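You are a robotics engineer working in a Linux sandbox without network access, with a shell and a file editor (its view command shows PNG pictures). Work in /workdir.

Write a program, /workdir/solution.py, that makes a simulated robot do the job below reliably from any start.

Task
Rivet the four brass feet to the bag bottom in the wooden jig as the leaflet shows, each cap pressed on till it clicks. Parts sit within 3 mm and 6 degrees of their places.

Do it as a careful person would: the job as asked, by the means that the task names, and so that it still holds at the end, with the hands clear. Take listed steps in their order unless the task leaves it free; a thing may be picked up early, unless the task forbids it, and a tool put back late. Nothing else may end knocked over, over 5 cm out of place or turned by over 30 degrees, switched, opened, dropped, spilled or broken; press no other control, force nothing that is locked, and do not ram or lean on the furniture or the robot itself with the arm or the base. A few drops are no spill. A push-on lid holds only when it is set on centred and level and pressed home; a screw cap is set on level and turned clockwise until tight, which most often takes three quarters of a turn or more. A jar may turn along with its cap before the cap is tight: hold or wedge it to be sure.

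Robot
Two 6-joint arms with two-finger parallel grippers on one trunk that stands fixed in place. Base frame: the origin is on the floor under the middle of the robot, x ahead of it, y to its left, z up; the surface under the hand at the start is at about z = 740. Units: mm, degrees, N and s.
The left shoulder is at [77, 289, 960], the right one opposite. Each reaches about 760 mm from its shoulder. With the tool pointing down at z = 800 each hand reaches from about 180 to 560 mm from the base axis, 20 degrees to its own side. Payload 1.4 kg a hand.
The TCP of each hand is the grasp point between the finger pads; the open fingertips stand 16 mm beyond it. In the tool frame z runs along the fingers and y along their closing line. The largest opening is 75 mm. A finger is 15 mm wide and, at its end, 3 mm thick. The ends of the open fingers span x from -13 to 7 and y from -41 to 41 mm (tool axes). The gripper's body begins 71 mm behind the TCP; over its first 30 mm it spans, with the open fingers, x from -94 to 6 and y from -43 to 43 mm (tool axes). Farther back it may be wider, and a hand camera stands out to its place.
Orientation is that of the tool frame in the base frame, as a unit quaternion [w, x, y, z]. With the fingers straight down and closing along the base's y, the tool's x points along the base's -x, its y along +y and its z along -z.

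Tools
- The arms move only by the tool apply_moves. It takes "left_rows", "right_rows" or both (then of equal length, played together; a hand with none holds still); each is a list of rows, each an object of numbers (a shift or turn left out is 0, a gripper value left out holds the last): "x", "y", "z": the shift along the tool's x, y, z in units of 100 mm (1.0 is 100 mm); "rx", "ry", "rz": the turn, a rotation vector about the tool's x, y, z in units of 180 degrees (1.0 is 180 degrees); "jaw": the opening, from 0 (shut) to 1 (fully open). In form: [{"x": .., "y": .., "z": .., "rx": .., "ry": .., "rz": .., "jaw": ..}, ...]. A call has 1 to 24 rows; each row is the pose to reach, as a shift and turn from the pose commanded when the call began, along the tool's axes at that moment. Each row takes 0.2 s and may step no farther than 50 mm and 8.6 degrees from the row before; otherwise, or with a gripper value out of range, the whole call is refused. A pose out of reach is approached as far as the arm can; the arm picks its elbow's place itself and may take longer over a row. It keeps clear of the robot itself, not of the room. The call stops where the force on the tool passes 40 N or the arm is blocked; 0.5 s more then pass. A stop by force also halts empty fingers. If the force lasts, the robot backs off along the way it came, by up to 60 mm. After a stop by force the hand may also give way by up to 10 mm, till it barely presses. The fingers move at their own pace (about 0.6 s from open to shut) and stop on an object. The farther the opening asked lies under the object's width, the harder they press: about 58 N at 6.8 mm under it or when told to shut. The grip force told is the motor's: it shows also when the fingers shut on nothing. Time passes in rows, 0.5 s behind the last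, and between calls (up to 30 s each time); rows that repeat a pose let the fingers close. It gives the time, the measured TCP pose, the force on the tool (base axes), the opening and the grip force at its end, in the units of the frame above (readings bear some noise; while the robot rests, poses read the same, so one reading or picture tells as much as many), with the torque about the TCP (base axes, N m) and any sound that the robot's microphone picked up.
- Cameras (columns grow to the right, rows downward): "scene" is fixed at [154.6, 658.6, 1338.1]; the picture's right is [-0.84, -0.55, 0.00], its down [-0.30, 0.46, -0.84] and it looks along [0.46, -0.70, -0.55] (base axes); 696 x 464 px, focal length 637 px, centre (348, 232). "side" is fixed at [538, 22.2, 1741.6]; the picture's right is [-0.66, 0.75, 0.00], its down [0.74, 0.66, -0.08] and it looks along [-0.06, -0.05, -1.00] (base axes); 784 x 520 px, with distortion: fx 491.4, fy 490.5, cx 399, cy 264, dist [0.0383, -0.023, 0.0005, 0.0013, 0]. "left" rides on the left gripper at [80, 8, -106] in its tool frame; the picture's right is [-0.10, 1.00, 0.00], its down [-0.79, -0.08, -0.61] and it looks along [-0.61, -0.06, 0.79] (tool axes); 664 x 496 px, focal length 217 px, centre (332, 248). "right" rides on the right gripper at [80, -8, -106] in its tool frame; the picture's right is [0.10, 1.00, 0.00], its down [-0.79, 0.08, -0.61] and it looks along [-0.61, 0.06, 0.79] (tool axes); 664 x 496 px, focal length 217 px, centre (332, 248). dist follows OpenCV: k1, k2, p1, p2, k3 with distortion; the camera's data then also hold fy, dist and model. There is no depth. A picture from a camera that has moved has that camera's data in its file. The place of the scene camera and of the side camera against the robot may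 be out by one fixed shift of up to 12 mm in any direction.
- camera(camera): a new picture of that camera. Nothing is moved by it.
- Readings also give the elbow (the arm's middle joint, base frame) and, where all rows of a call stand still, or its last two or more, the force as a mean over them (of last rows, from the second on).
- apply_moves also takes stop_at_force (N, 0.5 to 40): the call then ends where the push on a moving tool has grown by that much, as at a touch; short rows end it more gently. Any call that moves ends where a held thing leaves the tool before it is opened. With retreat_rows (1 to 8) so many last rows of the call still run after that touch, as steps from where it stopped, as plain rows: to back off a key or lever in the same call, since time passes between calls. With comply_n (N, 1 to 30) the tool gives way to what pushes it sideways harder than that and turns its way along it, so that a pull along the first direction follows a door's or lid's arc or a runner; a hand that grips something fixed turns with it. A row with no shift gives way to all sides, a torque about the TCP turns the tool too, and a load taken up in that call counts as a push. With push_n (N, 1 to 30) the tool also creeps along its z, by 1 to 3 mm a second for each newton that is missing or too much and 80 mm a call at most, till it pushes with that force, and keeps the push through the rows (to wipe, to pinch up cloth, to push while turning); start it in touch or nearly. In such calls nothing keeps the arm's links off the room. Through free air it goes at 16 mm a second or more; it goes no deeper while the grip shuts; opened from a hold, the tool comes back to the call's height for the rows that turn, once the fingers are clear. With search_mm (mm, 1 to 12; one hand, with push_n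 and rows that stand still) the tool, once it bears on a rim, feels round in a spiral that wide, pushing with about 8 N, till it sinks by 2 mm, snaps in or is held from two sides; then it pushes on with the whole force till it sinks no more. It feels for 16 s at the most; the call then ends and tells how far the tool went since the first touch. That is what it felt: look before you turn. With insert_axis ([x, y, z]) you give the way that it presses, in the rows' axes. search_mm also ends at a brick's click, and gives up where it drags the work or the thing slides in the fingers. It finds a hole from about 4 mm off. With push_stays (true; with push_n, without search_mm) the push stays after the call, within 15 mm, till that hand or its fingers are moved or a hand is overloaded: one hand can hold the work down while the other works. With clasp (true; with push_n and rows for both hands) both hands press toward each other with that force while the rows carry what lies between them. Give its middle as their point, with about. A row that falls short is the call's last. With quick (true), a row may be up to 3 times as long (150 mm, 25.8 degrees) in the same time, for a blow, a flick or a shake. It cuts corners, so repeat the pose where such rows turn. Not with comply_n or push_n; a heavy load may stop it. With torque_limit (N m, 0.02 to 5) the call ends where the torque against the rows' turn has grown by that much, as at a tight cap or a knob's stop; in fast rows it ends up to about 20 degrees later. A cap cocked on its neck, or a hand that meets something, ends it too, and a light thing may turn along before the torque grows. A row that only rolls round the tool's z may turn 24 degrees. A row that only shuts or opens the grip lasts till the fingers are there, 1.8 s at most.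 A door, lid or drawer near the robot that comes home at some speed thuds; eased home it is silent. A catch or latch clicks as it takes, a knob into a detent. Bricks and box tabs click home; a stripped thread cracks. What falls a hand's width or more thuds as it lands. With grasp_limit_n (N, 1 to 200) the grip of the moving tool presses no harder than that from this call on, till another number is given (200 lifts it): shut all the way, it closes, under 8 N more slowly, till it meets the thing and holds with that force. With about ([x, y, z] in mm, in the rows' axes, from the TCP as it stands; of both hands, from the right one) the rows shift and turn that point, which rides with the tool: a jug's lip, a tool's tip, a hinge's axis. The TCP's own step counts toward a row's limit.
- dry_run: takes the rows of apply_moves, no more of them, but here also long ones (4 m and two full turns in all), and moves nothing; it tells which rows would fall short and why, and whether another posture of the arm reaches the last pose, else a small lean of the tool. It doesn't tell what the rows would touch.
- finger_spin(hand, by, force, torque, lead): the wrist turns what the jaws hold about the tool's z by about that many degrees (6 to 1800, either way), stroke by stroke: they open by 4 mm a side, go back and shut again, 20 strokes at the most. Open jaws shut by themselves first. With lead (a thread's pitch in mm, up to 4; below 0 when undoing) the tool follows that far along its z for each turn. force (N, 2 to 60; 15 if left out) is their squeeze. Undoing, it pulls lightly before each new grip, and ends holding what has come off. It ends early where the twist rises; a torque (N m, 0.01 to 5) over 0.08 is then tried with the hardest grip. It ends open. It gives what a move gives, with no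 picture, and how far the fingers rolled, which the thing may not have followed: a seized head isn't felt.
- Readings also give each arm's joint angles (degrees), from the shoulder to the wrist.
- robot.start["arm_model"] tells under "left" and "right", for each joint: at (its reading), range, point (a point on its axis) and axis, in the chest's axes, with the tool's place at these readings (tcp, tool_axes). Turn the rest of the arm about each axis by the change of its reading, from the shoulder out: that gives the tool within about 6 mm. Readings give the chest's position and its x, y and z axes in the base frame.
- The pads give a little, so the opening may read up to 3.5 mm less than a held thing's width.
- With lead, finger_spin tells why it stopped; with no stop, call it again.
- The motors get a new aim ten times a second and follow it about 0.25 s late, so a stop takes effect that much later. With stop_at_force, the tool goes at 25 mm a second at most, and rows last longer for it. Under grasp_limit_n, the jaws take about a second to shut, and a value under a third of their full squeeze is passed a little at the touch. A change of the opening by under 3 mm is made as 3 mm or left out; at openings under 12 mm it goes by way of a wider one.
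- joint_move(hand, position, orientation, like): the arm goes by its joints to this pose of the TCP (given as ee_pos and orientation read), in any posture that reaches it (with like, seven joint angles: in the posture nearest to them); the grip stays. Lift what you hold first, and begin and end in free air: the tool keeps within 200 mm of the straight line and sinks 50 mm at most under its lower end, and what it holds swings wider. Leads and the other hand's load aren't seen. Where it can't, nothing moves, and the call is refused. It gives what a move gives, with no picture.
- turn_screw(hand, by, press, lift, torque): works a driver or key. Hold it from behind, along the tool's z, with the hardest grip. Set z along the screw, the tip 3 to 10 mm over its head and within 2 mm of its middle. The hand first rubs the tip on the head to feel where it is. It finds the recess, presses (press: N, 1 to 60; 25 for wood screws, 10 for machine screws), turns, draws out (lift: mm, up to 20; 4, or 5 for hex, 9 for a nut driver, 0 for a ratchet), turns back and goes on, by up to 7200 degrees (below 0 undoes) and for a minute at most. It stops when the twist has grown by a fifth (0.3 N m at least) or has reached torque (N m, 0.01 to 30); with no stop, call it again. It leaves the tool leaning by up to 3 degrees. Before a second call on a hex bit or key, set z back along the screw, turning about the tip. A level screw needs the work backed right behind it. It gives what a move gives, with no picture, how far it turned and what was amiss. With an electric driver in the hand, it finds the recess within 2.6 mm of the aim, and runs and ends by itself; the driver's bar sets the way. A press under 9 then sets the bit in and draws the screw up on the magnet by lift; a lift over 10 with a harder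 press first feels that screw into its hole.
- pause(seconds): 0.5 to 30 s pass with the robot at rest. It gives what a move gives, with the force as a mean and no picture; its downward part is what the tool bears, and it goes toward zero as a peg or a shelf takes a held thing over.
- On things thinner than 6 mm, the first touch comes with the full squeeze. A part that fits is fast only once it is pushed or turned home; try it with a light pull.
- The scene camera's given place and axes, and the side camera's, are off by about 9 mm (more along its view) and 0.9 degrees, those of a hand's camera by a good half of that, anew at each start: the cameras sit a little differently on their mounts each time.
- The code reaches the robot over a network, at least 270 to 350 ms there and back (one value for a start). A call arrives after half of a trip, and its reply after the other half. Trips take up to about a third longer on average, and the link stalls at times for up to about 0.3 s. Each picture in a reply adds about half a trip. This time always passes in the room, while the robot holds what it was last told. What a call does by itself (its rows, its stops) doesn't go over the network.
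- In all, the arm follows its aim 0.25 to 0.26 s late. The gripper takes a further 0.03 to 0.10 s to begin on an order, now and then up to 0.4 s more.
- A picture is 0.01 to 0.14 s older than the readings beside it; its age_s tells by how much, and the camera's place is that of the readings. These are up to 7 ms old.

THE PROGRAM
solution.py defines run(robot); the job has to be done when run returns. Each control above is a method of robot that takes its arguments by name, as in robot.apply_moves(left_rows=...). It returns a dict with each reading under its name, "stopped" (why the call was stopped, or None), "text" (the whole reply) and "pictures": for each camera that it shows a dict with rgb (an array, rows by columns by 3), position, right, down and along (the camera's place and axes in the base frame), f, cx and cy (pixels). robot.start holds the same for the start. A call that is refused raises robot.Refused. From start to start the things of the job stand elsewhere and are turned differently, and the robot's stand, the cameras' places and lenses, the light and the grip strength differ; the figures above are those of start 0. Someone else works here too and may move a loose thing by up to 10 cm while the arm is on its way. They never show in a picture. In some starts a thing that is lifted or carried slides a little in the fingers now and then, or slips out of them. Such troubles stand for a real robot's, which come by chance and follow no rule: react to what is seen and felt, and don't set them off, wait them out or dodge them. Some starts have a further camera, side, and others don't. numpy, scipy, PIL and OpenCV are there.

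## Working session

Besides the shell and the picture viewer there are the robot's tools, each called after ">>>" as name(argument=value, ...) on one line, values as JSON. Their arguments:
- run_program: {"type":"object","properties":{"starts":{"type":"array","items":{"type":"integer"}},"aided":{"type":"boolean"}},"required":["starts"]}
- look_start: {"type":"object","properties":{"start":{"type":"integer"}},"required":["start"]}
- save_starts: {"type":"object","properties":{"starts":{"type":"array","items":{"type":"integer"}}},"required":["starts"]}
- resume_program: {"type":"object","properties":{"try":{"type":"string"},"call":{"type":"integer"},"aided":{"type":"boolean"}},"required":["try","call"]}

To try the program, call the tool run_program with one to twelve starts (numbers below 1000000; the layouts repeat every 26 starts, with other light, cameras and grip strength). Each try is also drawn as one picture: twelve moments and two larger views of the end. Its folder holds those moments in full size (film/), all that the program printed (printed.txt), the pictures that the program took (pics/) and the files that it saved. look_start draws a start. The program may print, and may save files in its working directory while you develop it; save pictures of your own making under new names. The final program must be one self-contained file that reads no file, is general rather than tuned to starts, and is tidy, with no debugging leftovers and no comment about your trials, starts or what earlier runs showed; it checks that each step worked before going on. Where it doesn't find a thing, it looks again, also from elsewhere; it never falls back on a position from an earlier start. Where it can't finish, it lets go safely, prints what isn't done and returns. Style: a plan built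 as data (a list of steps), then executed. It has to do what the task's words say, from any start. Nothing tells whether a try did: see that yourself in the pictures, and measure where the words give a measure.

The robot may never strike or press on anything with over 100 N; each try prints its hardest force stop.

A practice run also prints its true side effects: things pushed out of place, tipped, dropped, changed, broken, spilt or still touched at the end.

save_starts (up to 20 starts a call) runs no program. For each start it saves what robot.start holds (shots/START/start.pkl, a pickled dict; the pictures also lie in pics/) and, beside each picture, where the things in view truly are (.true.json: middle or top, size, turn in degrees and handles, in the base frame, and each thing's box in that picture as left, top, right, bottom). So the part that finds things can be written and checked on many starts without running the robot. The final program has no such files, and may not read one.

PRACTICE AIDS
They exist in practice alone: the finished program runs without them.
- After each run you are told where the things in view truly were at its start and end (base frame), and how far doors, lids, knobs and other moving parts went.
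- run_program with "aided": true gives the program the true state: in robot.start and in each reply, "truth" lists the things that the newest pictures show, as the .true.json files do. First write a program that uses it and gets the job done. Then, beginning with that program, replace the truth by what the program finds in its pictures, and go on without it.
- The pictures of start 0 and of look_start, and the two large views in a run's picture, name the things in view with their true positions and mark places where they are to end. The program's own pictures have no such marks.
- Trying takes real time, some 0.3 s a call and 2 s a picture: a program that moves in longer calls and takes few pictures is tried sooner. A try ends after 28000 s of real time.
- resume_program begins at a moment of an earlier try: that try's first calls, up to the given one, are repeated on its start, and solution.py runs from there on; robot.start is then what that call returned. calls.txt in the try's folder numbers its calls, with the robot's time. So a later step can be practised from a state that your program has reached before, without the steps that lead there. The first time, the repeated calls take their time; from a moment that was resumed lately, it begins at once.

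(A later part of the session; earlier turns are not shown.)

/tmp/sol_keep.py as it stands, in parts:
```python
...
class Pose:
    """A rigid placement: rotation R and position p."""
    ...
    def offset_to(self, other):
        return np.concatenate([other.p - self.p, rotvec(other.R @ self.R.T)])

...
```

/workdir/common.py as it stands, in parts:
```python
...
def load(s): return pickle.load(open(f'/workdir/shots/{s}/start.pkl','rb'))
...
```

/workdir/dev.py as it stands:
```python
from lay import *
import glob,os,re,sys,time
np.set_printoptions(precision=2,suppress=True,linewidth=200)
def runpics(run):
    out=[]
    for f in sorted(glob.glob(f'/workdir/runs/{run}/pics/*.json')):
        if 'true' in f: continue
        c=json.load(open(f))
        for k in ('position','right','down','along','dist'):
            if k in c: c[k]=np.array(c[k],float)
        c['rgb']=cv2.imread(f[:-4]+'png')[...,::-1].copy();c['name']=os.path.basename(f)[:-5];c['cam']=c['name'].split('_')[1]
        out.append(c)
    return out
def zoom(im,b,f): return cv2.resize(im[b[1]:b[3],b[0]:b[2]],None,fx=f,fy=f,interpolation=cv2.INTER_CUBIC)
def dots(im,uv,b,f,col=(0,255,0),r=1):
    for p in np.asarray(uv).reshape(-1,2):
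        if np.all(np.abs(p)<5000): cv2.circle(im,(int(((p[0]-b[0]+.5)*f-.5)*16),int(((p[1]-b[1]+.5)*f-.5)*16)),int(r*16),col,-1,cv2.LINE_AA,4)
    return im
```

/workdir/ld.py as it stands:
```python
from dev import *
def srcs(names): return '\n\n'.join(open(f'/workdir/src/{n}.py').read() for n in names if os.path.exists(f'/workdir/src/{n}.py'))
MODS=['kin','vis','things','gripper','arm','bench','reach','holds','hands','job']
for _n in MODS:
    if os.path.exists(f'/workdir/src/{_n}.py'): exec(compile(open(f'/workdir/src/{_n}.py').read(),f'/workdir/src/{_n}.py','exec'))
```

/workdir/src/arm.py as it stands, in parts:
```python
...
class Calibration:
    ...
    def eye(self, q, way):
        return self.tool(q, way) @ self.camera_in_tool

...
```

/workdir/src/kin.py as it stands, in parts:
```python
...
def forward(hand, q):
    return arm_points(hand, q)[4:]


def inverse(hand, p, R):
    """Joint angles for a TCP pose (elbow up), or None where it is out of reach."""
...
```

>>> run_program(starts=[4,3], aided=true)

```text
start 4: the program ran to its end; ended at 651 s after 368 calls; force stops 0; side effects: none; picture: runs/021_start4/film.png
truly, at the start (base frame, mm): red bottom panel middle [554.0, 69.0, 755.0], turned -89.0 degrees; bottom stiffener middle [641.0, 71.0, 756.0], turned -89.0 degrees; brass bag foot middle [473.0, 235.0, 754.0], turned 170.0 degrees; brass bag foot middle [516.0, 353.0, 754.0], turned 114.0 degrees; brass bag foot middle [459.0, 282.0, 754.0], turned 96.0 degrees; brass bag foot middle [578.0, 252.0, 754.0], turned 105.0 degrees; rivet cap middle [605.0, -72.0, 746.0], turned -73.0 degrees; rivet cap middle [377.0, 43.0, 746.0], turned -159.0 degrees; rivet cap middle [378.0, -46.0, 746.0], turned -171.0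 degrees; rivet cap middle [574.0, -119.0, 746.0], turned 102.0 degrees; black cord lock plunger middle [460.0, 437.0, 763.0], turned -90.0 degrees; cord lock spring middle [460.0, 493.0, 755.0], turned -90.0 degrees; teal cord lock plunger middle [520.0, 437.0, 763.0], turned -90.0 degrees; cord lock spring middle [520.0, 493.0, 755.0], turned -90.0 degrees; spring block middle [520.0, 465.0, 746.0], turned -90.0 degrees; red cord lock plunger middle [580.0, 437.0, 763.0], turned -90.0 degrees
truly, at the end (base frame, mm): red bottom panel middle [459.0, 79.0, 769.0], turned 89.0 degrees; bottom stiffener middle [460.0, 79.0, 772.0], turned -91.0 degrees; brass bag foot middle [476.0, 155.0, 764.0], turned 170.0 degrees; brass bag foot middle [443.0, 4.0, 770.0], turned 69.0 degrees; brass bag foot middle [474.0, 5.0, 770.0], turned 65.0 degrees; brass bag foot middle [444.0, 155.0, 764.0], turned 86.0 degrees; rivet cap middle [444.0, 155.0, 777.0], turned -61.0 degrees; rivet cap middle [474.0, 5.0, 783.0], turned -146.0 degrees; rivet cap middle [476.0, 155.0, 777.0], turned -141.0 degrees; rivet cap middle [443.0, 5.0, 783.0], turned 115.0 degrees; black cord lock plunger middle [460.0, 437.0, 763.0], turned -90.0 degrees; cord lock spring middle [460.0, 493.0, 755.0], turned -90.0 degrees; teal cord lock plunger middle [520.0, 437.0, 763.0], turned -90.0 degrees; cord lock spring middle [520.0, 493.0, 755.0], turned -90.0 degrees; spring block middle [520.0, 465.0, 746.0], turned -90.0 degrees; red cord lock plunger middle [580.0, 437.0, 763.0], turned -90.0 degrees
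press cap 4 on till it clicks: the cap did not click
All four feet are riveted.
calls 368 cpu 52

start 3: the program ran to its end; ended at 757 s after 423 calls; force stops 0; side effects: none; picture: runs/021_start3/film.png
truly, at the start (base frame, mm): red bottom panel middle [560.0, -20.0, 755.0], turned -90.0 degrees; bottom stiffener middle [647.0, -20.0, 756.0], turned -90.0 degrees; brass bag foot middle [501.0, 132.0, 754.0], turned -104.0 degrees; brass bag foot middle [569.0, 175.0, 754.0], turned 4.0 degrees; brass bag foot middle [414.0, 193.0, 754.0], turned -120.0 degrees; brass bag foot middle [576.0, 114.0, 754.0], turned 144.0 degrees; rivet cap middle [415.0, -226.0, 746.0], turned -37.0 degrees; rivet cap middle [511.0, -275.0, 746.0], turned -3.0 degrees; rivet cap middle [626.0, -171.0, 746.0], turned 155.0 degrees; rivet cap middle [583.0, -275.0, 746.0], turned 168.0 degrees; cord lock spring middle [460.0, 393.0, 755.0], turned -90.0 degrees; black cord lock plunger middle [460.0, 337.0, 763.0], turned -90.0 degrees; cord lock spring middle [520.0, 393.0, 755.0], turned -90.0 degrees; teal cord lock plunger middle [520.0, 337.0, 763.0], turned -90.0 degrees; spring block middle [520.0, 365.0, 746.0], turned -90.0 degrees; cord lock spring middle [580.0, 393.0, 755.0], turned -90.0 degrees
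truly, at the end (base frame, mm): red bottom panel middle [461.0, -20.0, 765.0], turned -90.0 degrees; bottom stiffener middle [461.0, -20.0, 769.0], turned -90.0 degrees; brass bag foot middle [477.0, 55.0, 764.0], turned -119.0 degrees; brass bag foot middle [444.0, 55.0, 764.0], turned -14.0 degrees; brass bag foot middle [476.0, -96.0, 764.0], turned -148.0 degrees; brass bag foot middle [444.0, -95.0, 764.0], turned 115.0 degrees; rivet cap middle [476.0, -96.0, 777.0], turned -21.0 degrees; rivet cap middle [477.0, 55.0, 777.0], turned 42.0 degrees; rivet cap middle [444.0, 55.0, 777.0], turned -171.0 degrees; rivet cap middle [444.0, -95.0, 777.0], turned -160.0 degrees; cord lock spring middle [460.0, 393.0, 755.0], turned -90.0 degrees; black cord lock plunger middle [460.0, 337.0, 763.0], turned -90.0 degrees; cord lock spring middle [520.0, 393.0, 755.0], turned -90.0 degrees; teal cord lock plunger middle [520.0, 337.0, 763.0], turned -90.0 degrees; spring block middle [520.0, 365.0, 746.0], turned -90.0 degrees; cord lock spring middle [580.0, 393.0, 755.0], turned -90.0 degrees
stand foot 3 in its pocket: the foot is not where it was
lay the red panel on the feet: the red panel does not sit right
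lay the red panel on the feet: the red panel is not where it was
All four feet are riveted.
calls 423 cpu 79
```

View /workdir/runs/021_start4/film.png

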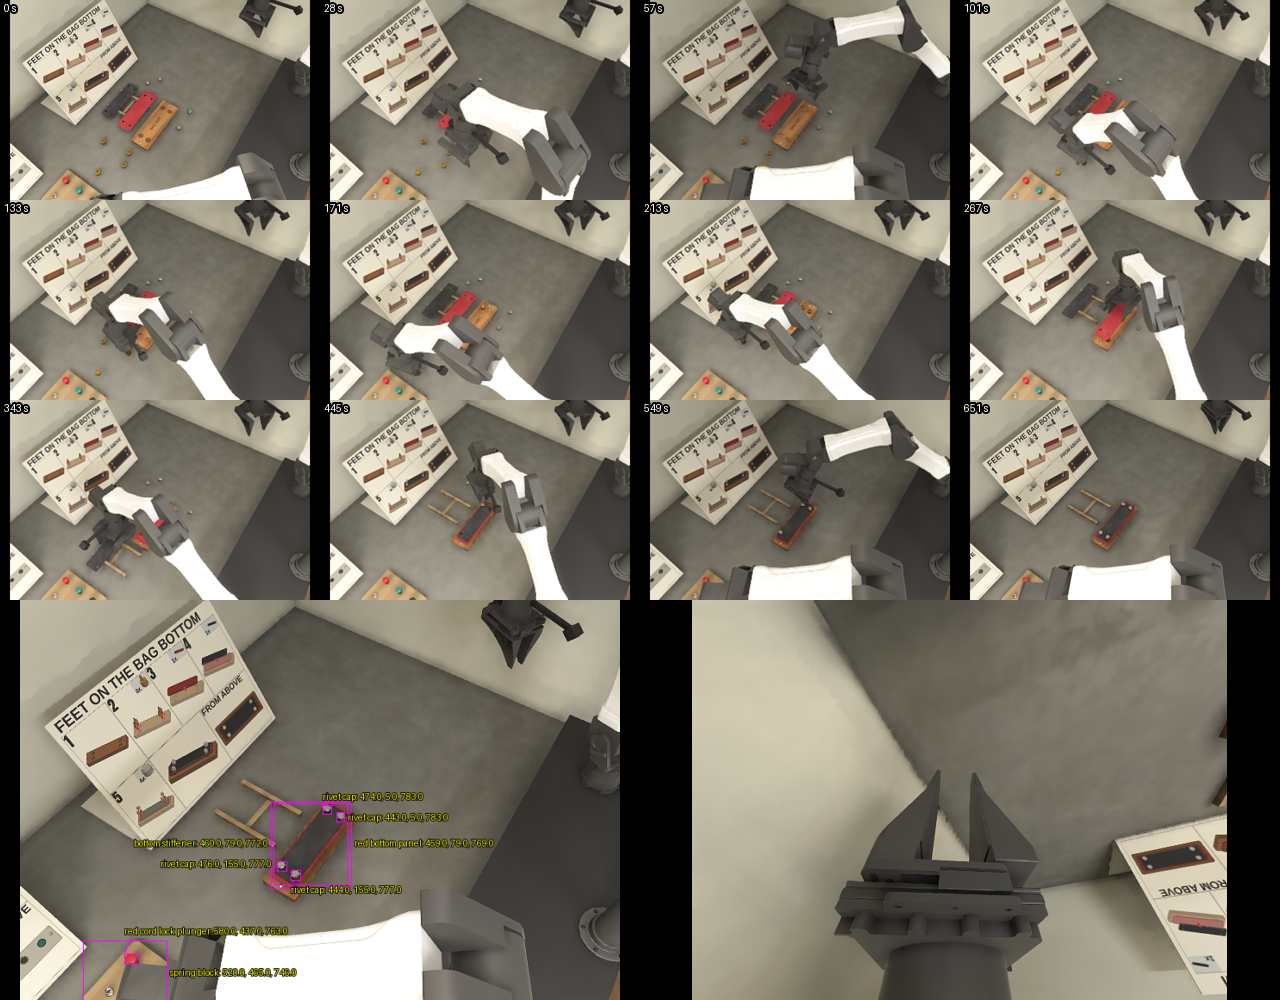

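```bash
cd /workdir; cat > lg.sh <<'E'
#!/bin/bash
# usage: lg.sh run from-pattern [nlines] [width]
grep -v -e '^ *cam ' -e liftoff -e "'position'" -e '^ *look' /workdir/runs/$1/log.txt | sed -n "/$2/,\$p" | cut -c1-${4:-200} | head -${3:-100}
E
chmod +x lg.sh; ./lg.sh 021_start4 'press cap 1' 140
```

```text
== press cap 1 on till it clicks #218
 loose [([380.0, 44.0, 740.0], 0), ([379.0, -45.0, 740.0], 0), ([571.0, -122.0, 740.0], 0), ([603.0, -76.0, 740.0], 0)]
 TAKE left cap at [380.  44. 740.] cost 1.4 lean15 roll0 yaw-45 grip [ 2.5  0.  19.6] q [ 39.  41. 102.  22.  87.  -6.]
    fit cap [379.8  43.4 740. ] d[ 0.11 -0.19  0.    0.    0.   -0.  ] share 0.89 n54
  glide #221 t416 F[1. 0. 0.] w30.0 g0 to [377.9  45.2 773.6] err [-0.57  0.04  0.82  0.2  -0.04  0.05]
    fit cap [379.7  43.3 740. ] d[-0.06 -0.02  0.    0.    0.   -0.  ] share 0.82 n57
  glide #223 t418 F[ 0. -0.  2.] w30.0 g0 to [377.9  45.2 759.6] err [ 0.91 -0.6   1.08  0.21 -0.04  0.03]
  CALL #224 t420 F[-2.  2.  0.] w14.7 g37 {'grasp_limit_n': 40.0} [] [378.3, 42.9, 757.8]
    fit cap [380.9  43.3 740.4] d[ 0.23 -0.32  0.26  0.01 -0.01 -0.02] share 1.00 n30
 glide #226 t422 F[-0.  0. -1.] w14.7 g38 to [380.1  44.1 783.1] err [-1.23  0.54 -1.37  0.05  0.06  0.1 ]
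   load at [380.3  43.8 760.6] tilt 0.1 grip [ 4.21 -0.06 20.27]
 PUT cap at [477.2   3.7 771.2]
    load at [477.2   2.2 798.3] tilt 0.2 grip [ 4.21 -0.06 20.27]
  glide #230 t429 F[1. 0. 0.] w14.7 g37 to [476.2   4.3 806.9] err [ 0.47 -1.44  1.69 -0.24  0.03 -0.21]
    load at [478.1   1.8 787.9] tilt 0.3 grip [ 4.21 -0.06 20.27]
  glide #232 t431 F[-2.  2. -0.] w14.7 g37 to [476.2   4.3 802.9] err [-0.22  0.36 -1.14  0.   -0.3   0.3 ]
  glide #233 t433 F[-0. -1.  2.] w14.7 g38 to [476.2   4.3 789.9] err [ 0.69 -1.14  3.23 -0.27 -0.24  0.13]
    load at [478.4   2.5 772.1] tilt 0.4 grip [ 4.21 -0.06 20.27]
 nudge #235 t436 F[0. 0. 7.] w14.7 g38 -12 -> [476.75   2.66 792.7 ]
 nudge #236 t437 F[-1.  2.  9.] w14.7 g37 -12 -> [476.93   2.11 792.  ]
 nudge #237 t439 F[-4.  2. 12.] w14.7 g38 -12 -> [477.46   2.09 791.  ]
 CALL #238 t440 F[-4.  2. 15.] w14.7 g37 {} ['heard: snap'] [477.7, 5.5, 786.7]
 nudge #238 t440 F[-4.  2. 15.] w14.7 g37 -12 -> [477.19   2.79 789.61]
 nudge #239 t442 F[-2.  1.  0.] w14.7 g37 45 -> [476.85   2.2  793.98]
 nudge #241 t445 F[-0. -0.  0.] w23.7 g0 30 -> [476.54   2.42 819.79]
 nudge #242 t447 F[ 0. -1. -0.] w23.7 g0 5 -> [477.38   1.95 824.48]
 confirm
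    fit cap [477.3   3.1 772.5] d[ 0.1  -0.57  1.28  0.11  0.11 -0.  ] share 0.91 n108
    fit cap [477.2   3.1 772.7] d[ 0.01 -0.56  1.51 -0.11  0.07 -0.  ] share 0.91 n107
 CONFIRMED cap [ 0.1  -0.57  1.28] tilt 0.2
== press cap 2 on till it clicks #247
 loose [([379.0, -45.0, 740.0], 0), ([571.0, -122.0, 740.0], 0), ([603.0, -76.0, 740.0], 0)]
 TAKE left cap at [379. -45. 740.] cost 1.1 lean5 roll0 yaw-45 grip [ 1.4  0.  18.9] q [47. 63. 60. 53. 89.  2.]
    fit cap [378.4 -46.1 740. ] d[-0.29 -1.04  0.    0.    0.    0.  ] share 0.89 n54
  glide #250 t461 F[-0.  2.  0.] w29.7 g0 to [378.2 -45.9 773. ] err [-0.28  0.7   1.22 -0.12  0.09 -0.12]
    fit cap [378.4 -46.3 740. ] d[-0.04 -0.22  0.    0.    0.   -0.  ] share 0.89 n54
  glide #252 t463 F[0. 0. 3.] w29.7 g0 to [378.2 -46.1 759. ] err [ 0.55  0.16  1.41 -0.32 -0.07 -0.02]
  CALL #253 t466 F[-1.  0.  2.] w15.0 g36 {'grasp_limit_n': 40.0} [] [380.4, -45.6, 759.0]
    fit cap [379.4 -45.6 740.3] d[-0.2   0.16 -0.03  0.01 -0.   -0.  ] share 0.94 n31
 glide #255 t468 F[ 1. -0. -0.] w15.0 g36 to [379.6 -45.7 783.3] err [ 0.01 -0.07 -1.07  0.27  0.18  0.18]
   load at [379.7 -45.7 760.9] tilt 0.3 grip [ 2.05 -0.03 20.93]
 PUT cap at [480.6 153.6 771.2]
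    load at [481.3 154.9 799.9] tilt 0.6 grip [ 2.05 -0.03 20.93]
  glide #259 t475 F[-1. -1. -0.] w15.0 g36 to [480.8 153.6 807.2] err [-0.66 -0.47 -1.56  0.2   0.16  0.  ]
    load at [480.  153.4 784.7] tilt 0.3 grip [ 2.05 -0.03 20.93]
  glide #261 t477 F[0. 0. 1.] w15.0 g36 to [480.8 153.6 803.2] err [ 0.84 -0.37  0.58  0.21  0.27  0.06]
  glide #262 t478 F[ 1. -1. -0.] w15.0 g36 to [480.8 153.6 803.2] err [ 0.9  -0.82  0.38 -0.13  0.21 -0.2 ]
  glide #263 t480 F[1. 1. 1.] w15.0 g36 to [480.8 153.6 803.2] err [ 1.03 -0.87  0.8  -0.1  -0.14 -0.18]
  glide #264 t481 F[ 1. -0. -0.] w15.0 g36 to [480.8 153.6 803.2] err [-0.71  0.14 -1.79  0.2  -0.07  0.31]
  glide #265 t483 F[-1.  1.  2.] w15.0 g36 to [480.8 153.6 790.2] err [ 0.5  -0.4   2.59  0.12 -0.05 -0.03]
    load at [481.4 153.4 771.9] tilt 0.1 grip [ 2.05 -0.03 20.93]
 nudge #267 t485 F[ 1. -0.  6.] w15.0 g36 -12 -> [481.76 153.87 792.7 ]
 nudge #268 t487 F[-1.  0. 10.] w15.0 g36 -12 -> [481.72 153.2  791.79]
 nudge #269 t489 F[-2.  1. 14.] w15.0 g36 -12 -> [481.9  153.34 791.2 ]
 CALL #270 t490 F[-3.  0. 19.] w15.0 g36 {} ['heard: snap'] [477.4, 155.5, 786.0]
 nudge #270 t490 F[-3.  0. 19.] w15.0 g36 -12 -> [481.91 153.18 789.59]
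 nudge #271 t492 F[ 2. -1.  3.] w15.0 g36 45 -> [481.9  152.73 792.  ]
 nudge #273 t495 F[ 0. -0.  0.] w24.0 g0 30 -> [480.49 153.33 820.11]
 confirm
    fit cap [481.1 153.1 772.3] d[ 0.5  -0.47  1.1   0.46 -0.13 -0.  ] share 0.87 n106
    fit cap [480.9 153.2 772.8] d[ 0.27 -0.42  1.65  0.41 -0.08 -0.  ] share 0.84 n106
 CONFIRMED cap [ 0.5  -0.47  1.1 ] tilt 0.5
== press cap 3 on till it clicks #278
 loose [([571.0, -122.0, 740.0], 0), ([603.0, -76.0, 740.0], 0)]
 TAKE right cap at [ 571. -122.  740.] cost 1.8 lean20 roll0 yaw15 grip [ 3.1  0.  19.8] q [20. 65. 56. 39. 92.  4.]
    fit cap [ 572.4 -122.7  740. ] d[ 1.72 -0.47  0.   -0.    0.   -0.  ] share 0.93 n54
  glide #282 t514 F[-1. -0.  0.] w30.3 g0 to [ 568.7 -123.7  773.7] err [-2.17  0.4  -2.23  0.    0.22 -0.02]
    fit cap [ 572.3 -123.6  740. ] d[-0.06 -0.95  0.    0.    0.   -0.  ] share 0.89 n56
  glide #284 t516 F[-1.  0.  0.] w30.3 g0 to [ 568.6 -124.6  759.7] err [-0.64  0.   -1.8  -0.14  0.56  0.02]
  CALL #285 t518 F[1. 0. 1.] w15.0 g36 {'grasp_limit_n': 40.0} [] [572.0, -118.0, 760.0]
    fit cap [ 572.1 -123.5  740.4] d[-0.11 -0.14 -0.08  0.02  0.01 -0.03] share 1.00 n32
 glide #287 t521 F[0. 1. 0.] w15.0 g36 to [ 570.4 -123.9  782.3] err [ 1.5  -0.56  0.72  0.06  0.13  0.08]
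   load at [ 573.3 -123.7  763.4] tilt 0.3 grip [ 5.05 -0.1  19.26]
 PUT cap at [445.2   4.4 771.2]
    load at [445.1   3.7 800.5] tilt 0.4 grip [ 5.05 -0.1  19.26]
  glide #291 t527 F[-3. -2. -1.] w15.0 g36 to [443.6   3.6 806. ] err [ 0.77 -1.17 -0.23 -0.01  0.19  0.05]
    load at [445.5   3.9 786.6] tilt 0.2 grip [ 5.05 -0.1  19.26]
  glide #293 t529 F[-2. -1.  0.] w15.0 g36 to [443.6   3.6 802. ] err [ 1.3  -0.42  0.7   0.16 -0.04  0.08]
  glide #294 t530 F[ 0.  0. -0.] w15.0 g37 to [443.6   3.6 802. ] err [ 0.48  0.5   1.16 -0.15 -0.34  0.1 ]
  glide #295 t532 F[-0. -1.  1.] w15.0 g36 to [443.6   3.6 802. ] err [ 0.7   1.07  0.78  0.14  0.2  -0.14]
  glide #296 t533 F[-2. -0.  0.] w15.0 g36 to [443.6   3.6 802. ] err [ 0.34  0.29 -0.12 -0.05 -0.07 -0.1 ]
  glide #297 t535 F[0. 0. 3.] w15.0 g36 to [443.6   3.6 789. ] err [ 0.08 -0.29  3.16 -0.14 -0.09 -0.23]
    load at [445.    4.5 772.9] tilt 0.1 grip [ 5.05 -0.1  19.26]
 nudge #299 t538 F[-1. -0.  7.] w15.0 g36 -12 -> [444.28   3.87 791.78]
 nudge #300 t540 F[-4. -2. 11.] w15.0 g36 -12 -> [444.58   4.62 790.88]
 CALL #301 t541 F[-4. -3. 16.] w15.0 g36 {} ['heard: snap'] [442.3, 10.1, 790.6]
 nudge #301 t541 F[-4. -3. 16.] w15.0 g36 -12 -> [444.7    4.48 789.31]
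 nudge #302 t543 F[-0. -1.  2.] w15.0 g36 33 -> [444.37   4.53 791.3 ]
 nudge #304 t546 F[-1.  0. -0.] w24.0 g0 30 -> [443.72   5.44 817.14]
 confirm
    fit cap [445.5   5.1 772.5] d[ 0.26  0.67  1.26 -0.17  0.19  0.  ] share 0.91 n106
    fit cap [445.4   5.1 772.6] d[ 0.19  0.68  1.42  0.06  0.22 -0.  ] share 0.92 n106
 CONFIRMED cap [0.19 0.68 1.42] tilt 0.2
== press cap 4 on till it clicks #309
 loose [([603.0, -76.0, 740.0], 0)]
 TAKE right cap at [603. -76. 740.] cost 3.2 lean30 roll-0 yaw30 grip [ 4.4  0.  19.9] q [23. 67. 54. 29. 86. -7.]
    fit cap [604.1 -75.2 740. ] d[ 0.64  1.   -0.   -0.    0.   -0.  ] share 0.93 n56
  glide #312 t559 F[0. 0. 0.] w30.0 g0 to [598.8 -78.2 773.5] err [-0.41 -0.44 -1.09  0.02  0.05  0.24]
    fit cap [604.1 -75.  740. ] d[-0.03  0.14  0.   -0.    0.    0.  ] share 0.91 n56
  glide #314 t561 F[-1. -0.  1.] w30.0 g0 to [598.8 -78.1 759.5] err [-1.31 -0.63 -1.52 -0.21  0.36 -0.07]
  glide #315 t563 F[ 1.  2. -0.] w30.0 g0 to [598.8 -78.1 759.5] err [ 0.65 -0.41  0.76  0.03 -0.06 -0.12]
  CALL #316 t564 F[ 2. -0.  0.] w14.7 g31 {'grasp_limit_n': 40.0} [] [599.8, -69.3, 760.7]
    fit cap [605.2 -75.  741.4] d[ 1.08  0.57  1.04  0.02  0.02 -0.03] share 0.93 n30
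 glide #318 t567 F[ 0. -1.  0.] w14.7 g32 to [599.7 -78.1 782.9] err [-0.71 -0.77 -1.87  0.03  0.05  0.02]
   load at [604.1 -75.4 762. ] tilt 0.2 grip [ 4.32 -0.04 20.  ]
 PUT cap at [448.6 154.3 771.2]
    load at [445.6 154.  795.1] tilt 0.1 grip [ 4.32 -0.04 20.  ]
  glide #322 t573 F[ 0. -1. -0.] w14.7 g31 to [444.1 150.  805.7] err [ 0.68  2.21  1.08  0.38 -0.18  0.  ]
    load at [448.7 157.2 787.9] tilt 0.4 grip [ 4.32 -0.04 20.  ]
  glide #324 t575 F[ 0.  0. -0.] w14.7 g32 to [444.1 150.  801.7] err [-1.3  -0.8  -2.77 -0.06  0.09  0.09]
  glide #325 t576 F[-1. -1.  0.] w14.7 g32 to [444.1 150.  801.7] err [-1.68 -0.78 -1.48 -0.07  0.27 -0.2 ]
  glide #326 t578 F[-0.  0.  0.] w14.7 g31 to [444.1 150.  801.7] err [-1.4  -1.09 -1.57 -0.07  0.27 -0.18]
  glide #327 t579 F[-0. -1. -0.] w14.7 g31 to [444.1 150.  801.7] err [ 0.15  0.35 -0.74 -0.25 -0.06 -0.03]
  glide #328 t581 F[-4. -3.  1.] w14.7 g31 to [444.1 150.  788.7] err [ 1.01  0.7   2.62 -0.05  0.01  0.05]
    load at [449.2 155.3 773. ] tilt 0.1 grip [ 4.32 -0.04 20.  ]
 nudge #330 t584 F[-2. -1.  4.] w14.7 g32 -12 -> [445.53 151.29 790.98]
 nudge #331 t585 F[-2. -2.  9.] w14.7 g32 -12 -> [445.71 152.22 790.37]
 nudge #332 t587 F[-3. -5. 11.] w14.7 g32 -12 -> [447.09 153.27 789.85]
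 nudge #333 t589 F[-6. -6. 14.] w14.7 g32 -12 -> [447.73 153.8  789.15]
 nudge #334 t590 F[-7. -7. 17.] w14.7 g31 -12 -> [448.75 155.17 788.22]
 nudge #335 t592 F[-8. -8. 20.] w14.7 g31 -12 -> [449.02 156.51 787.7 ]
 nudge #336 t594 F[-10. -12.  25.] w14.7 g32 -12 -> [449.48 157.29 787.16]
 nudge #337 t596 F[1. 1. 1.] w14.7 g32 79 -> [448.15 153.48 791.83]
 nudge #339 t599 F[-0.  0.  0.] w24.6 g0 30 -> [448.58 153.92 816.24]
 nudge #340 t600 F[ 1.  0. -0.] w24.6 g0 4 -> [448.28 153.51 821.91]
 confirm
    fit cap [447.9 155.5 773.3] d[-0.7   1.16  2.07 -0.83  0.23  0.  ] share 0.95 n116
    fit cap [447.8 155.5 773.5] d[-0.86  1.13  2.27 -0.4   0.52 -0.  ] share 0.95 n114
 CONFIRMED cap [-0.7   1.16  2.07] tilt 0.9
 RECOVER #345 Trouble('the cap did not click')
 TRUTH [('tom panel', [459.0, 81.0, 768.0], 89.0, 2), ('stiffener', [459.0, 81.0, 772.0], -91.0, 2), (' bag foot', [476.0, 155.0, 765.0], 168.0, 1), (' bag foot', [442.0, 6.0, 770.0], 68.0, 2), (' bag
 loose [([448.0, 155.0, 773.0], 1)]
 TAKE left cap at [448. 155. 773.] cost 0.4 lean4 roll-0 yaw-1 grip [ 1.4  0.  18.9] q [19. 46. 85. 46. 90. 17.]
    fit cap [448.2 155.4 773.3] d[ 0.29 -0.12  0.    0.   -0.    0.  ] share 0.92 n53
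  glide #349 t620 F[-1.  0.  0.] w30.0 g0 to [448.2 155.5 806.3] err [ 0.68 -0.65  0.36  0.13  0.19  0.03]
    fit cap [448.3 155.4 773.3] d[ 0.04  0.    0.    0.    0.   -0.  ] share 0.87 n54
  glide #351 t622 F[ 1. -1.  0.] w30.0 g0 to [448.3 155.5 792.3] err [-0.06  0.09 -0.74  0.11 -0.03  0.02]
  CALL #352 t623 F[ 0.  0. -0.] w15.0 g37 {'grasp_limit_n': 40.0} [] [443.3, 157.0, 787.9]
    fit cap [448.3 155.5 773.6] d[-0.2  -0.05 -0.01  0.01  0.   -0.01] share 0.97 n29
 nudge #354 t626 F[ 0. -0.  6.] w15.0 g37 -12 -> [448.78 155.39 790.6 ]
```

```bash
cd /workdir; cat > t42.py <<'E'
from ld import *
import sys
def jac(hand,q):
    P=Pose(*forward(hand,q));J=np.column_stack([P.offset_to(Pose(*forward(hand,q+0.01*e)))/0.01 for e in np.eye(6)])
    J=J.copy();J[:3]*=180/np.pi/1000;return J   # m/rad, rad/rad
D=[]
for run in sys.argv[1:]:
    W=pickle.load(open(f'runs/{run}/wrench.pkl','rb'))
    for i,(n,name,o,rep,aims,lr,rr) in enumerate(W[:-1]):
        if name!='apply_moves' or o: continue
        hand='left' if lr else 'right';k=0 if lr else 1
        aim=Pose(*W[i+1][4][k][1:])
        if W[i+1][0]!=n+1 and W[i+1][0]!=n+2: continue
        P=Pose(rep[hand+'_ee_pos'],Rotation.from_quat(np.roll(rep[hand+'_orientation'],-1)).as_matrix())
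        q=inverse(hand,P.p,P.R);qa=inverse(hand,aim.p,aim.R)
        if q is None or qa is None: continue
        w=np.r_[rep[hand+'_ft_force'],rep[hand+'_moment']]
        tau=-jac(hand,q).T@w
        D.append(np.r_[qa-q,tau,w[2],n])
        if w[2]>8: print(run,n,hand,(qa-q).round(2),tau.round(2),w.round(1))
D=np.array(D)
for j in range(6):
    A=np.c_[np.radians(D[:,j]),np.ones(len(D))];c=np.linalg.lstsq(A,D[:,6+j],rcond=None)[0];print(j,c.round(2),'res',np.std(A@c-D[:,6+j]).round(3),'range',np.ptp(D[:,j]).round(1))
E
OMP_NUM_THREADS=1 python t42.py 021_start4 021_start3
```

```text
021_start4 236 left [-0.17  2.78  1.37 -3.42  0.04 -0.19] [ 0.25  3.9   1.63 -0.39 -0.06  0.02] [-1.4  1.6  8.8  0.   0.1  0. ]
021_start4 237 left [-0.12  3.88  1.82 -4.88 -0.01 -0.28] [-0.22  5.16  1.83 -0.87  0.1  -0.01] [-3.7  2.1 12.2  0.1  0.1  0. ]
021_start4 238 left [-0.07  5.25  1.69 -6.11  0.03 -0.09] [-0.43  6.58  2.53 -0.87  0.17 -0.04] [-4.2  1.9 15.2  0.1  0.1  0. ]
021_start4 268 left [-0.04  2.8   1.65 -4.02 -0.15 -0.16] [ 0.03  4.05  1.73 -0.57  0.05 -0.03] [-1.1  0.4 10.2  0.   0.   0. ]
021_start4 269 left [-0.02  4.16  1.89 -5.5  -0.16 -0.14] [ 0.07  5.63  2.37 -0.81  0.02 -0.02] [-1.7  0.7 14.2  0.   0.   0. ]
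021_start4 270 left [-0.08  5.13  2.58 -7.41 -0.24 -0.19] [-0.35  7.27  2.86 -1.27  0.17 -0.01] [-3.1  0.3 18.7  0.   0.1 -0. ]
021_start4 300 right [-0.03  3.15  1.23 -3.67 -0.06 -0.01] [-0.39  4.68  1.72 -0.52  0.12 -0.08] [-3.7 -1.8 11.4  0.   0.  -0.1]
021_start4 301 right [ 0.03  4.49  1.3  -4.93  0.02  0.03] [-0.07  6.52  2.39 -0.74 -0.06  0.05] [-4.3 -3.3 16.  -0.1  0.1  0. ]
021_start4 331 right [-0.11  2.34  1.7  -3.11  0.03  0.16] [-0.28  4.42  1.94 -0.09  0.03 -0.03] [-2.5 -2.2  8.8 -0.1  0.1 -0. ]
021_start4 332 right [-0.1   3.46  1.97 -4.03 -0.1   0.15] [ 0.54  5.44  2.14 -0.38 -0.21  0.07] [-2.8 -4.8 11.2 -0.1  0.1  0. ]
021_start4 333 right [-0.07  4.58  2.33 -5.35 -0.06  0.07] [-0.32  6.93  2.53 -0.67  0.04 -0.02] [-5.8 -6.1 14.5 -0.   0.1 -0. ]
021_start4 334 right [-0.11  5.73  2.49 -6.29 -0.14  0.1 ] [-0.56  7.96  2.77 -0.93  0.02  0.01] [-7.4 -7.4 16.9 -0.1  0.  -0. ]
021_start4 335 right [-0.18  7.14  2.24 -7.13 -0.07  0.07] [-1.02  9.47  3.47 -0.92  0.15 -0.  ] [-8.5 -7.6 19.9 -0.2  0.1 -0. ]
021_start4 336 right [-0.24  8.23  2.75 -8.79 -0.17  0.15] [ 0.07 11.75  4.09 -1.39 -0.16  0.07] [ -9.7 -11.9  25.   -0.2   0.1  -0. ]
021_start4 355 left [-0.14  2.35  1.22 -3.56  0.1  -0.07] [-0.04  4.38  2.28 -0.29  0.14  0.07] [ 0.3  0.  11.3  0.   0.1 -0.1]
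021_start4 356 left [ 0.01  3.66  1.73 -5.42  0.37  0.18] [-0.05  5.13  1.98 -1.    0.17  0.03] [-2.1  0.7 14.4  0.1  0.1 -0. ]
021_start4 357 left [ 0.04  5.15  1.92 -7.07  0.48  0.09] [ 0.35  6.75  2.54 -1.33  0.13  0.08] [-2.8  2.  18.9  0.   0.  -0. ]
021_start4 358 left [ 0.05  6.36  2.54 -9.15  0.8   0.21] [ 0.39  8.38  2.73 -2.03  0.22  0.08] [-5.   2.9 24.1 -0.   0.   0. ]
021_start3 313 right [ 0.02  3.13  0.74 -2.91  0.07 -0.15] [ 0.21  4.22  1.93 -0.44 -0.06 -0.01] [-0.3 -0.6  9.9 -0.   0.  -0. ]
021_start3 314 right [-0.04  4.34  1.11 -4.39  0.04 -0.2 ] [ 0.22  5.5   2.31 -0.77 -0.01 -0.02] [-1.3 -1.1 13.2 -0.   0.1 -0. ]
021_start3 315 right [-0.1   5.44  1.48 -5.88 -0.07 -0.15] [ 0.08  6.62  2.37 -1.39  0.02 -0.01] [-3.3 -1.8 16.6 -0.   0.1 -0. ]
021_start3 345 right [-0.12  3.09  0.6  -2.42 -0.16 -0.05] [-0.22  5.01  2.63  0.23  0.1  -0.02] [-0.7 -0.1  9.9 -0.1  0.   0. ]
021_start3 346 right [-0.1   4.15  1.14 -4.03 -0.18 -0.17] [ 0.16  5.09  1.53 -1.05  0.03 -0.05] [-4.7 -4.3 11.9 -0.   0.  -0. ]
021_start3 347 right [-0.15  4.94  2.13 -6.02 -0.12 -0.22] [ 0.17  6.86  2.29 -1.14  0.05  0.03] [-5.5 -5.2 15.6  0.  -0.   0. ]
021_start3 376 right [ 0.19  3.36  1.17 -3.89  0.19  0.11] [-0.37  4.8   1.88 -0.58  0.22 -0.06] [-3.2 -0.7 13.  -0.   0.  -0. ]
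021_start3 377 right [ 0.1   4.69  1.53 -5.47  0.15  0.13] [ 0.12  5.86  1.57 -1.33  0.02  0.01] [-5.6 -3.3 17.  -0.   0.   0. ]
021_start3 412 right [-0.04  3.38  0.86 -3.3   0.05 -0.15] [ 0.09  4.83  1.41 -0.57  0.04  0.03] [-4.3 -4.3 11.9 -0.1  0.   0. ]
021_start3 413 right [ 0.04  4.7   1.08 -4.67  0.16 -0.05] [-0.03  6.25  1.57 -0.89  0.15 -0.04] [-6.7 -6.1 15.6  0.   0.  -0. ]
0 [ 4.36 -0.01] res 0.26 range 1.1
1 [70.31  0.  ] res 0.644 range 9.4
2 [31.57  0.13] res 0.609 range 5.3
3 [ 8.62 -0.02] res 0.326 range 10.8
4 [1.75 0.01] res 0.09 range 1.5
5 [1.01 0.  ] res 0.042 range 1.1
```

```bash
cd /workdir; ./lg.sh 021_start3 'stand foot 3' 150 250 | grep -v -e 'fit cap' -e 'nudge'
```

```text
== stand foot 3 in its pocket #92
 loose [([565.0, 129.0, 740.0], 0), ([559.0, 190.0, 740.0], 0)]
 TAKE left foot at [559. 190. 740.] cost 3.0 lean25 roll-0 yaw-15 grip [10.3  0.  33.9] q [13. 56. 70. 32. 88. -1.]
    fit foot [559.5 190.2 740. ] d[ 0.81 -0.09 -0.   -0.   -0.   -0.  ] share 0.88 n50
  glide #95 t186 F[-0.  0. -0.] w25.7 g0 to [554.6 191.5 789.1] err [ 2.04 -1.1   2.11  0.02 -0.16 -0.14]
    fit foot [560.1 191.1 740. ] d[ 0.66  0.84 -0.   -0.   -0.   -0.  ] share 0.09 n57
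  glide #97 t188 F[ 0.  0. -1.] w25.7 g0 to [554.6 191.5 834.1] err [-0.12 -0.19 -1.89  0.05  0.1  -0.15]
    fit foot [561.5 188.1 740. ] d[ 2.07 -2.1  -0.    0.   -0.   -0.  ] share 0.06 n51
  !! take Lost('the foot is not where it was')
 RECOVER #98 Lost('the foot is not where it was')
 TRUTH [('tom panel', [560.0, -20.0, 755.0], -90.0, 0), ('stiffener', [647.0, -20.0, 756.0], -90.0, 0), (' bag foot', [476.0, 55.0, 764.0], -119.0, 0), (' bag foot', [621.0, 259.0, 754.0], 13.0, 0), (' bag foot', [476.0, -94.0, 764.0], -148.0, 0), ('
   fit foot [795.  153.3 740. ] d[10.97  3.28 -0.   -0.   -0.   -0.  ] share 0.10 n62
   fit foot [532.  20. 740.] d[12.03  2.    0.    0.    0.    0.  ] share 0.12 n24
   fit foot [799.1 360.9 740. ] d[  5.08 -13.11   0.     0.     0.    -0.  ] share 0.18 n132
   fit foot [532.  65. 740.] d[12. -3.  0. -0.  0.  0.] share 0.04 n23
   fit foot [395. -23. 740.] d[-11.01   7.02  -0.    -0.    -0.    -0.  ] share 0.02 n56
   fit foot [394.  -5. 740.] d[-12.    -5.02   0.     0.    -0.     0.  ] share 0.02 n53
   fit foot [396.2  26.1 740. ] d[-9.77 -5.88 -0.   -0.    0.   -0.  ] share 0.08 n50
   fit foot [373. -40. 740.] d[-13.01   4.03  -0.    -0.    -0.    -0.  ] share 0.05 n64
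   fit foot [395. -62. 740.] d[-12.98   0.03  -0.    -0.     0.    -0.  ] share 0.10 n42
 loose [([565.0, 129.0, 740.0], 0), ([610.0, 274.0, 740.0], 0)]
 TAKE left foot at [565. 129. 740.] cost 3.0 lean25 roll-0 yaw-15 grip [10.3  0.  33.9] q [20. 62. 58. 38. 91.  5.]
    fit foot [566.4 128.4 740. ] d[ 0.9  -0.48 -0.   -0.   -0.   -0.  ] share 0.86 n51
  glide #109 t211 F[ 1. -1.  0.] w25.7 g0 to [561.5 129.7 789.1] err [ 0.39  0.31  0.04 -0.17 -0.17  0.14]
    fit foot [566.1 128.7 740. ] d[-0.28  0.24 -0.   -0.   -0.   -0.  ] share 0.89 n57
  glide #111 t213 F[ 0.  1. -0.] w25.7 g0 to [561.2 130.  775.1] err [ 0.79 -0.05  1.67 -0.17 -0.17  0.13]
  CALL #112 t215 F[ 4. -2. -0.] w4.4 g49 {'grasp_limit_n': 30.0} [] [573.0, 118.3, 772.5]
    fit foot [566.9 128.3 740.2] d[ 0.69 -0.2   0.4   0.01 -0.   -0.02] share 0.79 n42
 glide #114 t217 F[ 0. -0. -0.] w4.5 g29 to [562.1 129.7 800. ] err [-1.81  0.97 -3.1   0.25  0.62  0.07]
   load at [564.6 129.  759.4] tilt 0.7 grip [11.44 -0.02 36.31]
 PUT foot at [436.7 -81.5 750.2]
    load at [436.6 -82.4 778.3] tilt 0.2 grip [11.44 -0.02 36.31]
  glide #118 t224 F[-0.  0. -0.] w4.7 g30 to [433.2 -77.9 800.7] err [-0.33  0.33  0.95 -0.21  0.02 -0.02]
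    load at [436.5 -82.2 764.4] tilt 0.3 grip [11.44 -0.02 36.31]
  glide #120 t226 F[-1.  1.  1.] w4.7 g29 to [433.2 -77.9 796.7] err [ 0.5   0.3  -1.82  0.29  0.09  0.13]
  glide #121 t227 F[ 0. -1.  0.] w4.7 g30 to [433.2 -77.9 796.7] err [-0.08  0.01 -0.6  -0.02  0.21  0.  ]
  glide #122 t229 F[ 1. -1.  3.] w4.7 g30 to [433.2 -77.9 785.9] err [ 0.05  0.24  1.5  -0.11 -0.03 -0.  ]
    fit foot [441.1 -85.8 750.4] d[ 3.97 -3.87  0.5  -9.33 -9.61  0.05] share 0.87 n38
    load at [441.1 -85.8 750.4] tilt 13.5 grip [ 6.21 -0.04 38.22]
 confirm
    fit foot [436.6 -81.9 750.1] d[-0.05 -0.35 -0.09  0.5   0.19 -0.  ] share 0.92 n76
    fit foot [436.7 -82.  750.1] d[ 0.02 -0.54 -0.14  0.18  0.05 -0.  ] share 0.92 n74
 CONFIRMED foot [-0.05 -0.35 -0.09] tilt 0.5
== stand foot 4 in its pocket #130
 loose [([610.0, 274.0, 740.0], 0)]
 TAKE left foot at [610. 274. 740.] cost 3.3 lean25 roll-0 yaw0 grip [10.3  0.  33.9] q [ 4. 68. 47. 43. 91.  4.]
    fit foot [612.  273.3 740. ] d[ 2.35 -0.84 -0.    0.   -0.   -0.  ] share 0.82 n51
  glide #133 t248 F[-3.  0. -1.] w25.7 g0 to [606.9 273.3 789.1] err [-1.34 -1.01  0.6  -0.2  -0.05 -0.1 ]
    fit foot [611.4 274.3 740. ] d[-0.55  0.97 -0.   -0.   -0.    0.  ] share 0.95 n57
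  glide #135 t250 F[0. 1. 0.] w25.7 g0 to [606.4 274.3 775.1] err [ 0.45 -1.02  1.79 -0.11 -0.27 -0.04]
  glide #136 t252 F[ 4. -0.  0.] w25.7 g0 to [606.4 274.3 775.1] err [-0.31 -1.12 -0.32 -0.11 -0.16 -0.03]
  CALL #137 t253 F[-4.  0.  1.] w4.8 g52 {'grasp_limit_n': 30.0} [] [618.1, 258.2, 768.1]
    fit foot [612.4 273.5 740.2] d[ 0.62 -0.11  0.42  0.04  0.   -0.06] share 0.88 n41
 glide #139 t255 F[ 0. -0. -0.] w4.9 g29 to [605.2 273.5 795.7] err [-1.21  0.31 -2.19  0.05  0.19 -0.01]
   load at [611.1 273.7 760. ] tilt 0.4 grip [ 7.61 -0.11 33.35]
 PUT foot at [434.9  68.5 750.2]
    load at [434.2  68.2 774. ] tilt 0.4 grip [ 7.61 -0.11 33.35]
  glide #143 t263 F[0. 0. 1.] w4.9 g29 to [428.9  72.1 796.5] err [ 0.25  0.09 -1.16  0.34  0.18 -0.05]
    load at [435.2  68.1 762. ] tilt 0.4 grip [ 7.61 -0.11 33.35]
  glide #145 t265 F[-0.  0. -0.] w4.9 g29 to [428.9  72.1 792.5] err [ 0.55  0.83 -0.54 -0.09  0.22  0.2 ]
  glide #146 t266 F[-0.  1. -0.] w4.9 g29 to [428.9  72.1 792.5] err [ 1.34  0.79  0.51  0.26 -0.12  0.07]
  glide #147 t267 F[0. 1. 0.] w4.9 g28 to [428.9  72.1 792.5] err [-0.02  0.   -0.4  -0.16  0.1  -0.07]
  glide #148 t269 F[ 0. -1.  0.] w4.9 g29 to [428.9  72.1 781.7] err [ 0.98 -0.54  2.37 -0.27 -0.22  0.11]
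    load at [436.7  67.7 751. ] tilt 0.4 grip [ 7.61 -0.11 33.35]
 confirm
    fit foot [434.7  68.7 750.5] d[-0.13  0.19  0.34 -0.04  0.3   0.  ] share 0.92 n52
    fit foot [434.6  68.7 750.8] d[-0.24  0.23  0.65 -0.15  0.24  0.  ] share 0.94 n52
 CONFIRMED foot [-0.24  0.23  0.65] tilt 0.3
== lay the red panel on the feet #156
 TAKE right red panel at [551.  -5. 754.] cost 5.5 lean-25 roll-0 yaw-89 grip [17.9  0.  25. ] q [ 16.  72.  49.  54.  66. 112.]
    fit red panel [551.6  -4.5 754. ] d[ 0.27  0.4   0.    0.   -0.   -0.09] share 0.55 n200
    fit red panel [551.9  -5.3 754. ] d[ 0.56 -0.46  0.    0.   -0.    0.39] share 0.96 n200
  glide #163 t312 F[1. 1. 0.] w75.0 g0 to [552.5 -32.1 783.1] err [-1.02 -0.83 -0.23 -0.23 -0.29  0.09]
  glide #164 t314 F[0. 0. 1.] w75.0 g0 to [552.5 -32.1 769.1] err [-1.64 -1.28 -0.59 -0.24 -0.12  0.05]
  glide #165 t315 F[-1. -0.  0.] w75.0 g0 to [552.5 -32.1 769.1] err [-1.98 -0.27 -2.08  0.12  0.37 -0.01]
  glide #166 t316 F[ 2. -0. -0.] w75.0 g0 to [552.5 -32.1 769.1] err [-1.7   0.28 -0.17 -0.11  0.59  0.09]
  glide #167 t318 F[-1. -0. -0.] w75.0 g0 to [552.5 -32.1 769.1] err [-1.31 -1.33 -0.68 -0.12  0.59  0.12]
  CALL #168 t319 F[-3. -1. -0.] w60.3 g0 {'grasp_limit_n': 15.0} [] [562.2, -52.2, 764.9]
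    fit red panel [548.2  -5.3 752.9] d[ 0.11 -0.14  0.   -0.   -0.   -1.27] share 0.54 n129
 glide #170 t322 F[ 3.  0. -1.] w57.9 g15 to [548.9 -33.5 787.7] err [-2.03  0.51 -4.   -0.12  0.77  0.22]
   fit red panel [546.2  -5.3 773.2] d[ 0.59  0.27  2.19  0.36 -0.28 -0.15] share 0.81 n116
   load at [546.2  -5.3 773.2] tilt 0.5 grip [21.47  0.65 21.54]
 PUT red panel at [451.9 -15.3 779.2]
    fit red panel [449.5 -16.4 796. ] d[ 0.09 -0.29  0.52 -0.07  0.04  0.06] share 0.88 n115
    load at [449.5 -16.4 796. ] tilt 0.5 grip [21.42  0.72 20.95]
  glide #174 t328 F[-0. -0.  0.] w57.9 g16 to [452.4 -43.5 796.3] err [-1.81 -1.15 -3.02 -0.23  0.85 -0.02]
    fit red panel [449.8 -16.5 783.5] d[-0.02 -0.01  0.12 -0.07  0.07  0.01] share 0.81 n113
    load at [449.8 -16.5 783.5] tilt 0.8 grip [21.46  0.69 20.84]
  glide #176 t330 F[ 0.  1. -1.] w57.9 g15 to [452.4 -43.5 792.2] err [ 0.6  -0.34 -1.35 -0.14  0.18 -0.04]
  glide #177 t331 F[ 0. -0. -1.] w57.9 g16 to [452.4 -43.5 792.2] err [-0.54 -0.57  0.06 -0.14  0.02 -0.09]
  glide #178 t332 F[-1. -1. -0.] w57.9 g15 to [452.4 -43.5 787.2] err [ 0.97  0.48  3.25  0.01 -0.14 -0.13]
    fit red panel [452.  -14.4 781.1] d[-0.03  0.18 -0.15  0.19  0.09  0.04] share 0.80 n115
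    load at [452.  -14.4 781.1] tilt 0.4 grip [21.56  0.68 21.05]
 TAKE right red panel at [452. -15. 779.] cost 1.7 lean5 roll0 yaw91 grip [ 1.1  0.  14.9] q [ 36.  61.  55.  62.  86. -48.]
    fit red panel [452.3 -14.7 779.2] d[ 0.44  0.58  0.    0.    0.   -0.13] share 0.76 n178
  glide #186 t348 F[2. 2. 0.] w74.8 g0 to [452.3 -15.  808.2] err [-0.22  1.1   1.93  0.41  0.02 -0.06]
    fit red panel [452.8 -14.7 779.2] d[ 0.47  0.05  0.   -0.    0.   -0.04] share 0.88 n176
  glide #188 t351 F[0. 0. 1.] w74.8 g0 to [452.8 -14.9 794.2] err [-0.88  1.45  2.01  0.57 -0.01  0.14]
  glide #189 t352 F[-0.  0.  0.] w74.8 g0 to [452.8 -14.9 794.2] err [-1.1  -1.39  0.88 -0.38  0.03  0.06]
  glide #190 t353 F[-0.  0. -0.] w74.8 g0 to [452.8 -14.9 794.2] err [ 0.5   0.65 -0.42  0.08  0.16  0.01]
  CALL #191 t355 F[-3. -3. -0.] w57.7 g3 {'grasp_limit_n': 15.0} [] [456.6, -30.8, 794.4]
    fit red panel [453.1 -13.2 780.2] d[-0.32  0.44  0.    0.    0.   -0.17] share 0.71 n158
 glide #193 t357 F[-0.  0.  0.] w57.2 g14 to [453.5 -12.6 818.6] err [ 0.14 -0.15 -1.62 -0.16  0.15 -0.04]
   fit red panel [453.9 -13.9 801.5] d[ 0.32 -1.15  1.11 -0.2   0.36  0.2 ] share 0.89 n157
   load at [453.9 -13.9 801.5] tilt 0.9 grip [ 3.05  0.02 15.12]
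 PUT red panel at [451.8  -6.3 764.3]
    fit red panel [451.2  -5.1 802.5] d[ 0.02 -0.15  0.07  0.03  0.09 -0.01] share 0.89 n157
    load at [451.2  -5.1 802.5] tilt 0.1 grip [ 3.2  -0.   15.04]
  glide #197 t361 F[-1. -0. -0.] w57.2 g15 to [451.7  -4.5 801.6] err [-0.28 -0.27 -1.06  0.15  0.03  0.01]
    fit red panel [451.9  -5.7 785. ] d[ 0.    0.06  0.03 -0.03  0.07 -0.02] share 0.88 n156
    load at [451.9  -5.7 785. ] tilt 0.3 grip [ 3.14 -0.01 15.01]
  glide #199 t363 F[-1.  0. -1.] w57.2 g14 to [451.7  -4.6 797.5] err [ 0.64  1.14  1.98  0.19 -0.16  0.1 ]
  glide #200 t364 F[ 1. -0. -1.] w57.2 g15 to [451.7  -4.6 797.5] err [-0.06  0.34 -1.33 -0.05  0.09  0.19]
  glide #201 t367 F[ 0. -0.  2.] w57.2 g14 to [451.7  -4.6 777.5] err [-0.33 -0.04  2.75 -0.04  0.08  0.12]
    fit red panel [451.8  -6.6 765.5] d[ 0.06 -1.03  0.21  0.02  0.21  0.03] share 0.98 n129
    load at [451.8  -6.6 765.5] tilt 0.4 grip [ 4.14 -0.05 14.72]
 confirm
    fit red panel [451.1  -6.7 765.6] d[-0.69 -0.36  1.27  0.73 -0.57  0.36] share 0.97 n332
    fit red panel [451.   -6.2 765.8] d[-0.79  0.07  1.5   0.42 -0.45  0.23] share 0.92 n331
  !! confirm Trouble('the red panel does not sit right')
 RECOVER #210 Trouble('the red panel does not sit right')
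 TRUTH [('tom panel', [460.0, -20.0, 765.0], -90.0, 0), ('stiffener', [647.0, -20.0, 756.0], -90.0, 0), (' bag foot', [476.0, 55.0, 764.0], -119.0, 0), (' bag foot', [444.0, 55.0, 764.0], -15.0, 0), (' bag foot', [476.0, -94.0, 764.0], -148.0, 0), ('
 TAKE right red panel at [451.  -7. 766.] cost 1.7 lean6 roll-1 yaw91 grip [ 1.1  0.  14.9] q [ 37.  62.  56.  59.  85. -48.]
    fit red panel [451.8  -8.2 765.6] d[ 0.74 -1.54  0.   -0.    0.   -0.12] share 0.85 n161
  glide #213 t387 F[2. 2. 0.] w75.0 g0 to [451.7  -8.6 794.5] err [ 1.56  1.51  1.38  0.07 -0.19 -0.1 ]
    fit red panel [452.3  -9.5 765.6] d[ 0.49 -1.29  0.   -0.    0.   -0.18] share 0.87 n161
  glide #215 t390 F[0. 0. 2.] w75.0 g0 to [452.2  -9.9 780.5] err [ 0.01  1.19  0.77 -0.   -0.12  0.1 ]
  CALL #216 t391 F[ 3.  2. -0.] w57.3 g15 {'grasp_limit_n': 15.0} [] [456.9, -26.4, 779.9]
    fit red panel [451.8  -4.6 765. ] d[-0.7   4.13  0.    0.    0.   -0.17] share 0.64 n132
 CALL #218 t394 F[-2. -2.  0.] w47.1 g0 {} ['stopped in row 4 (right hand): the held thing left the tool; the commanded pose is now the measured one'] [457.4, -26.1, 801.6]
 !! glide Lost('the red panel is not where it was')
 RECOVER #218 Lost('the red panel is not where it was')
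 TRUTH [('tom panel', [460.0, -19.0, 765.0], -90.0, 0), ('stiffener', [647.0, -20.0, 756.0], -90.0, 0), (' bag foot', [476.0, 55.0, 764.0], -119.0, 0), (' bag foot', [444.0, 55.0, 764.0], -15.0, 0), (' bag foot', [476.0, -94.0, 764.0], -148.0, 0), ('
== lay the stiffener on the panel #230
```

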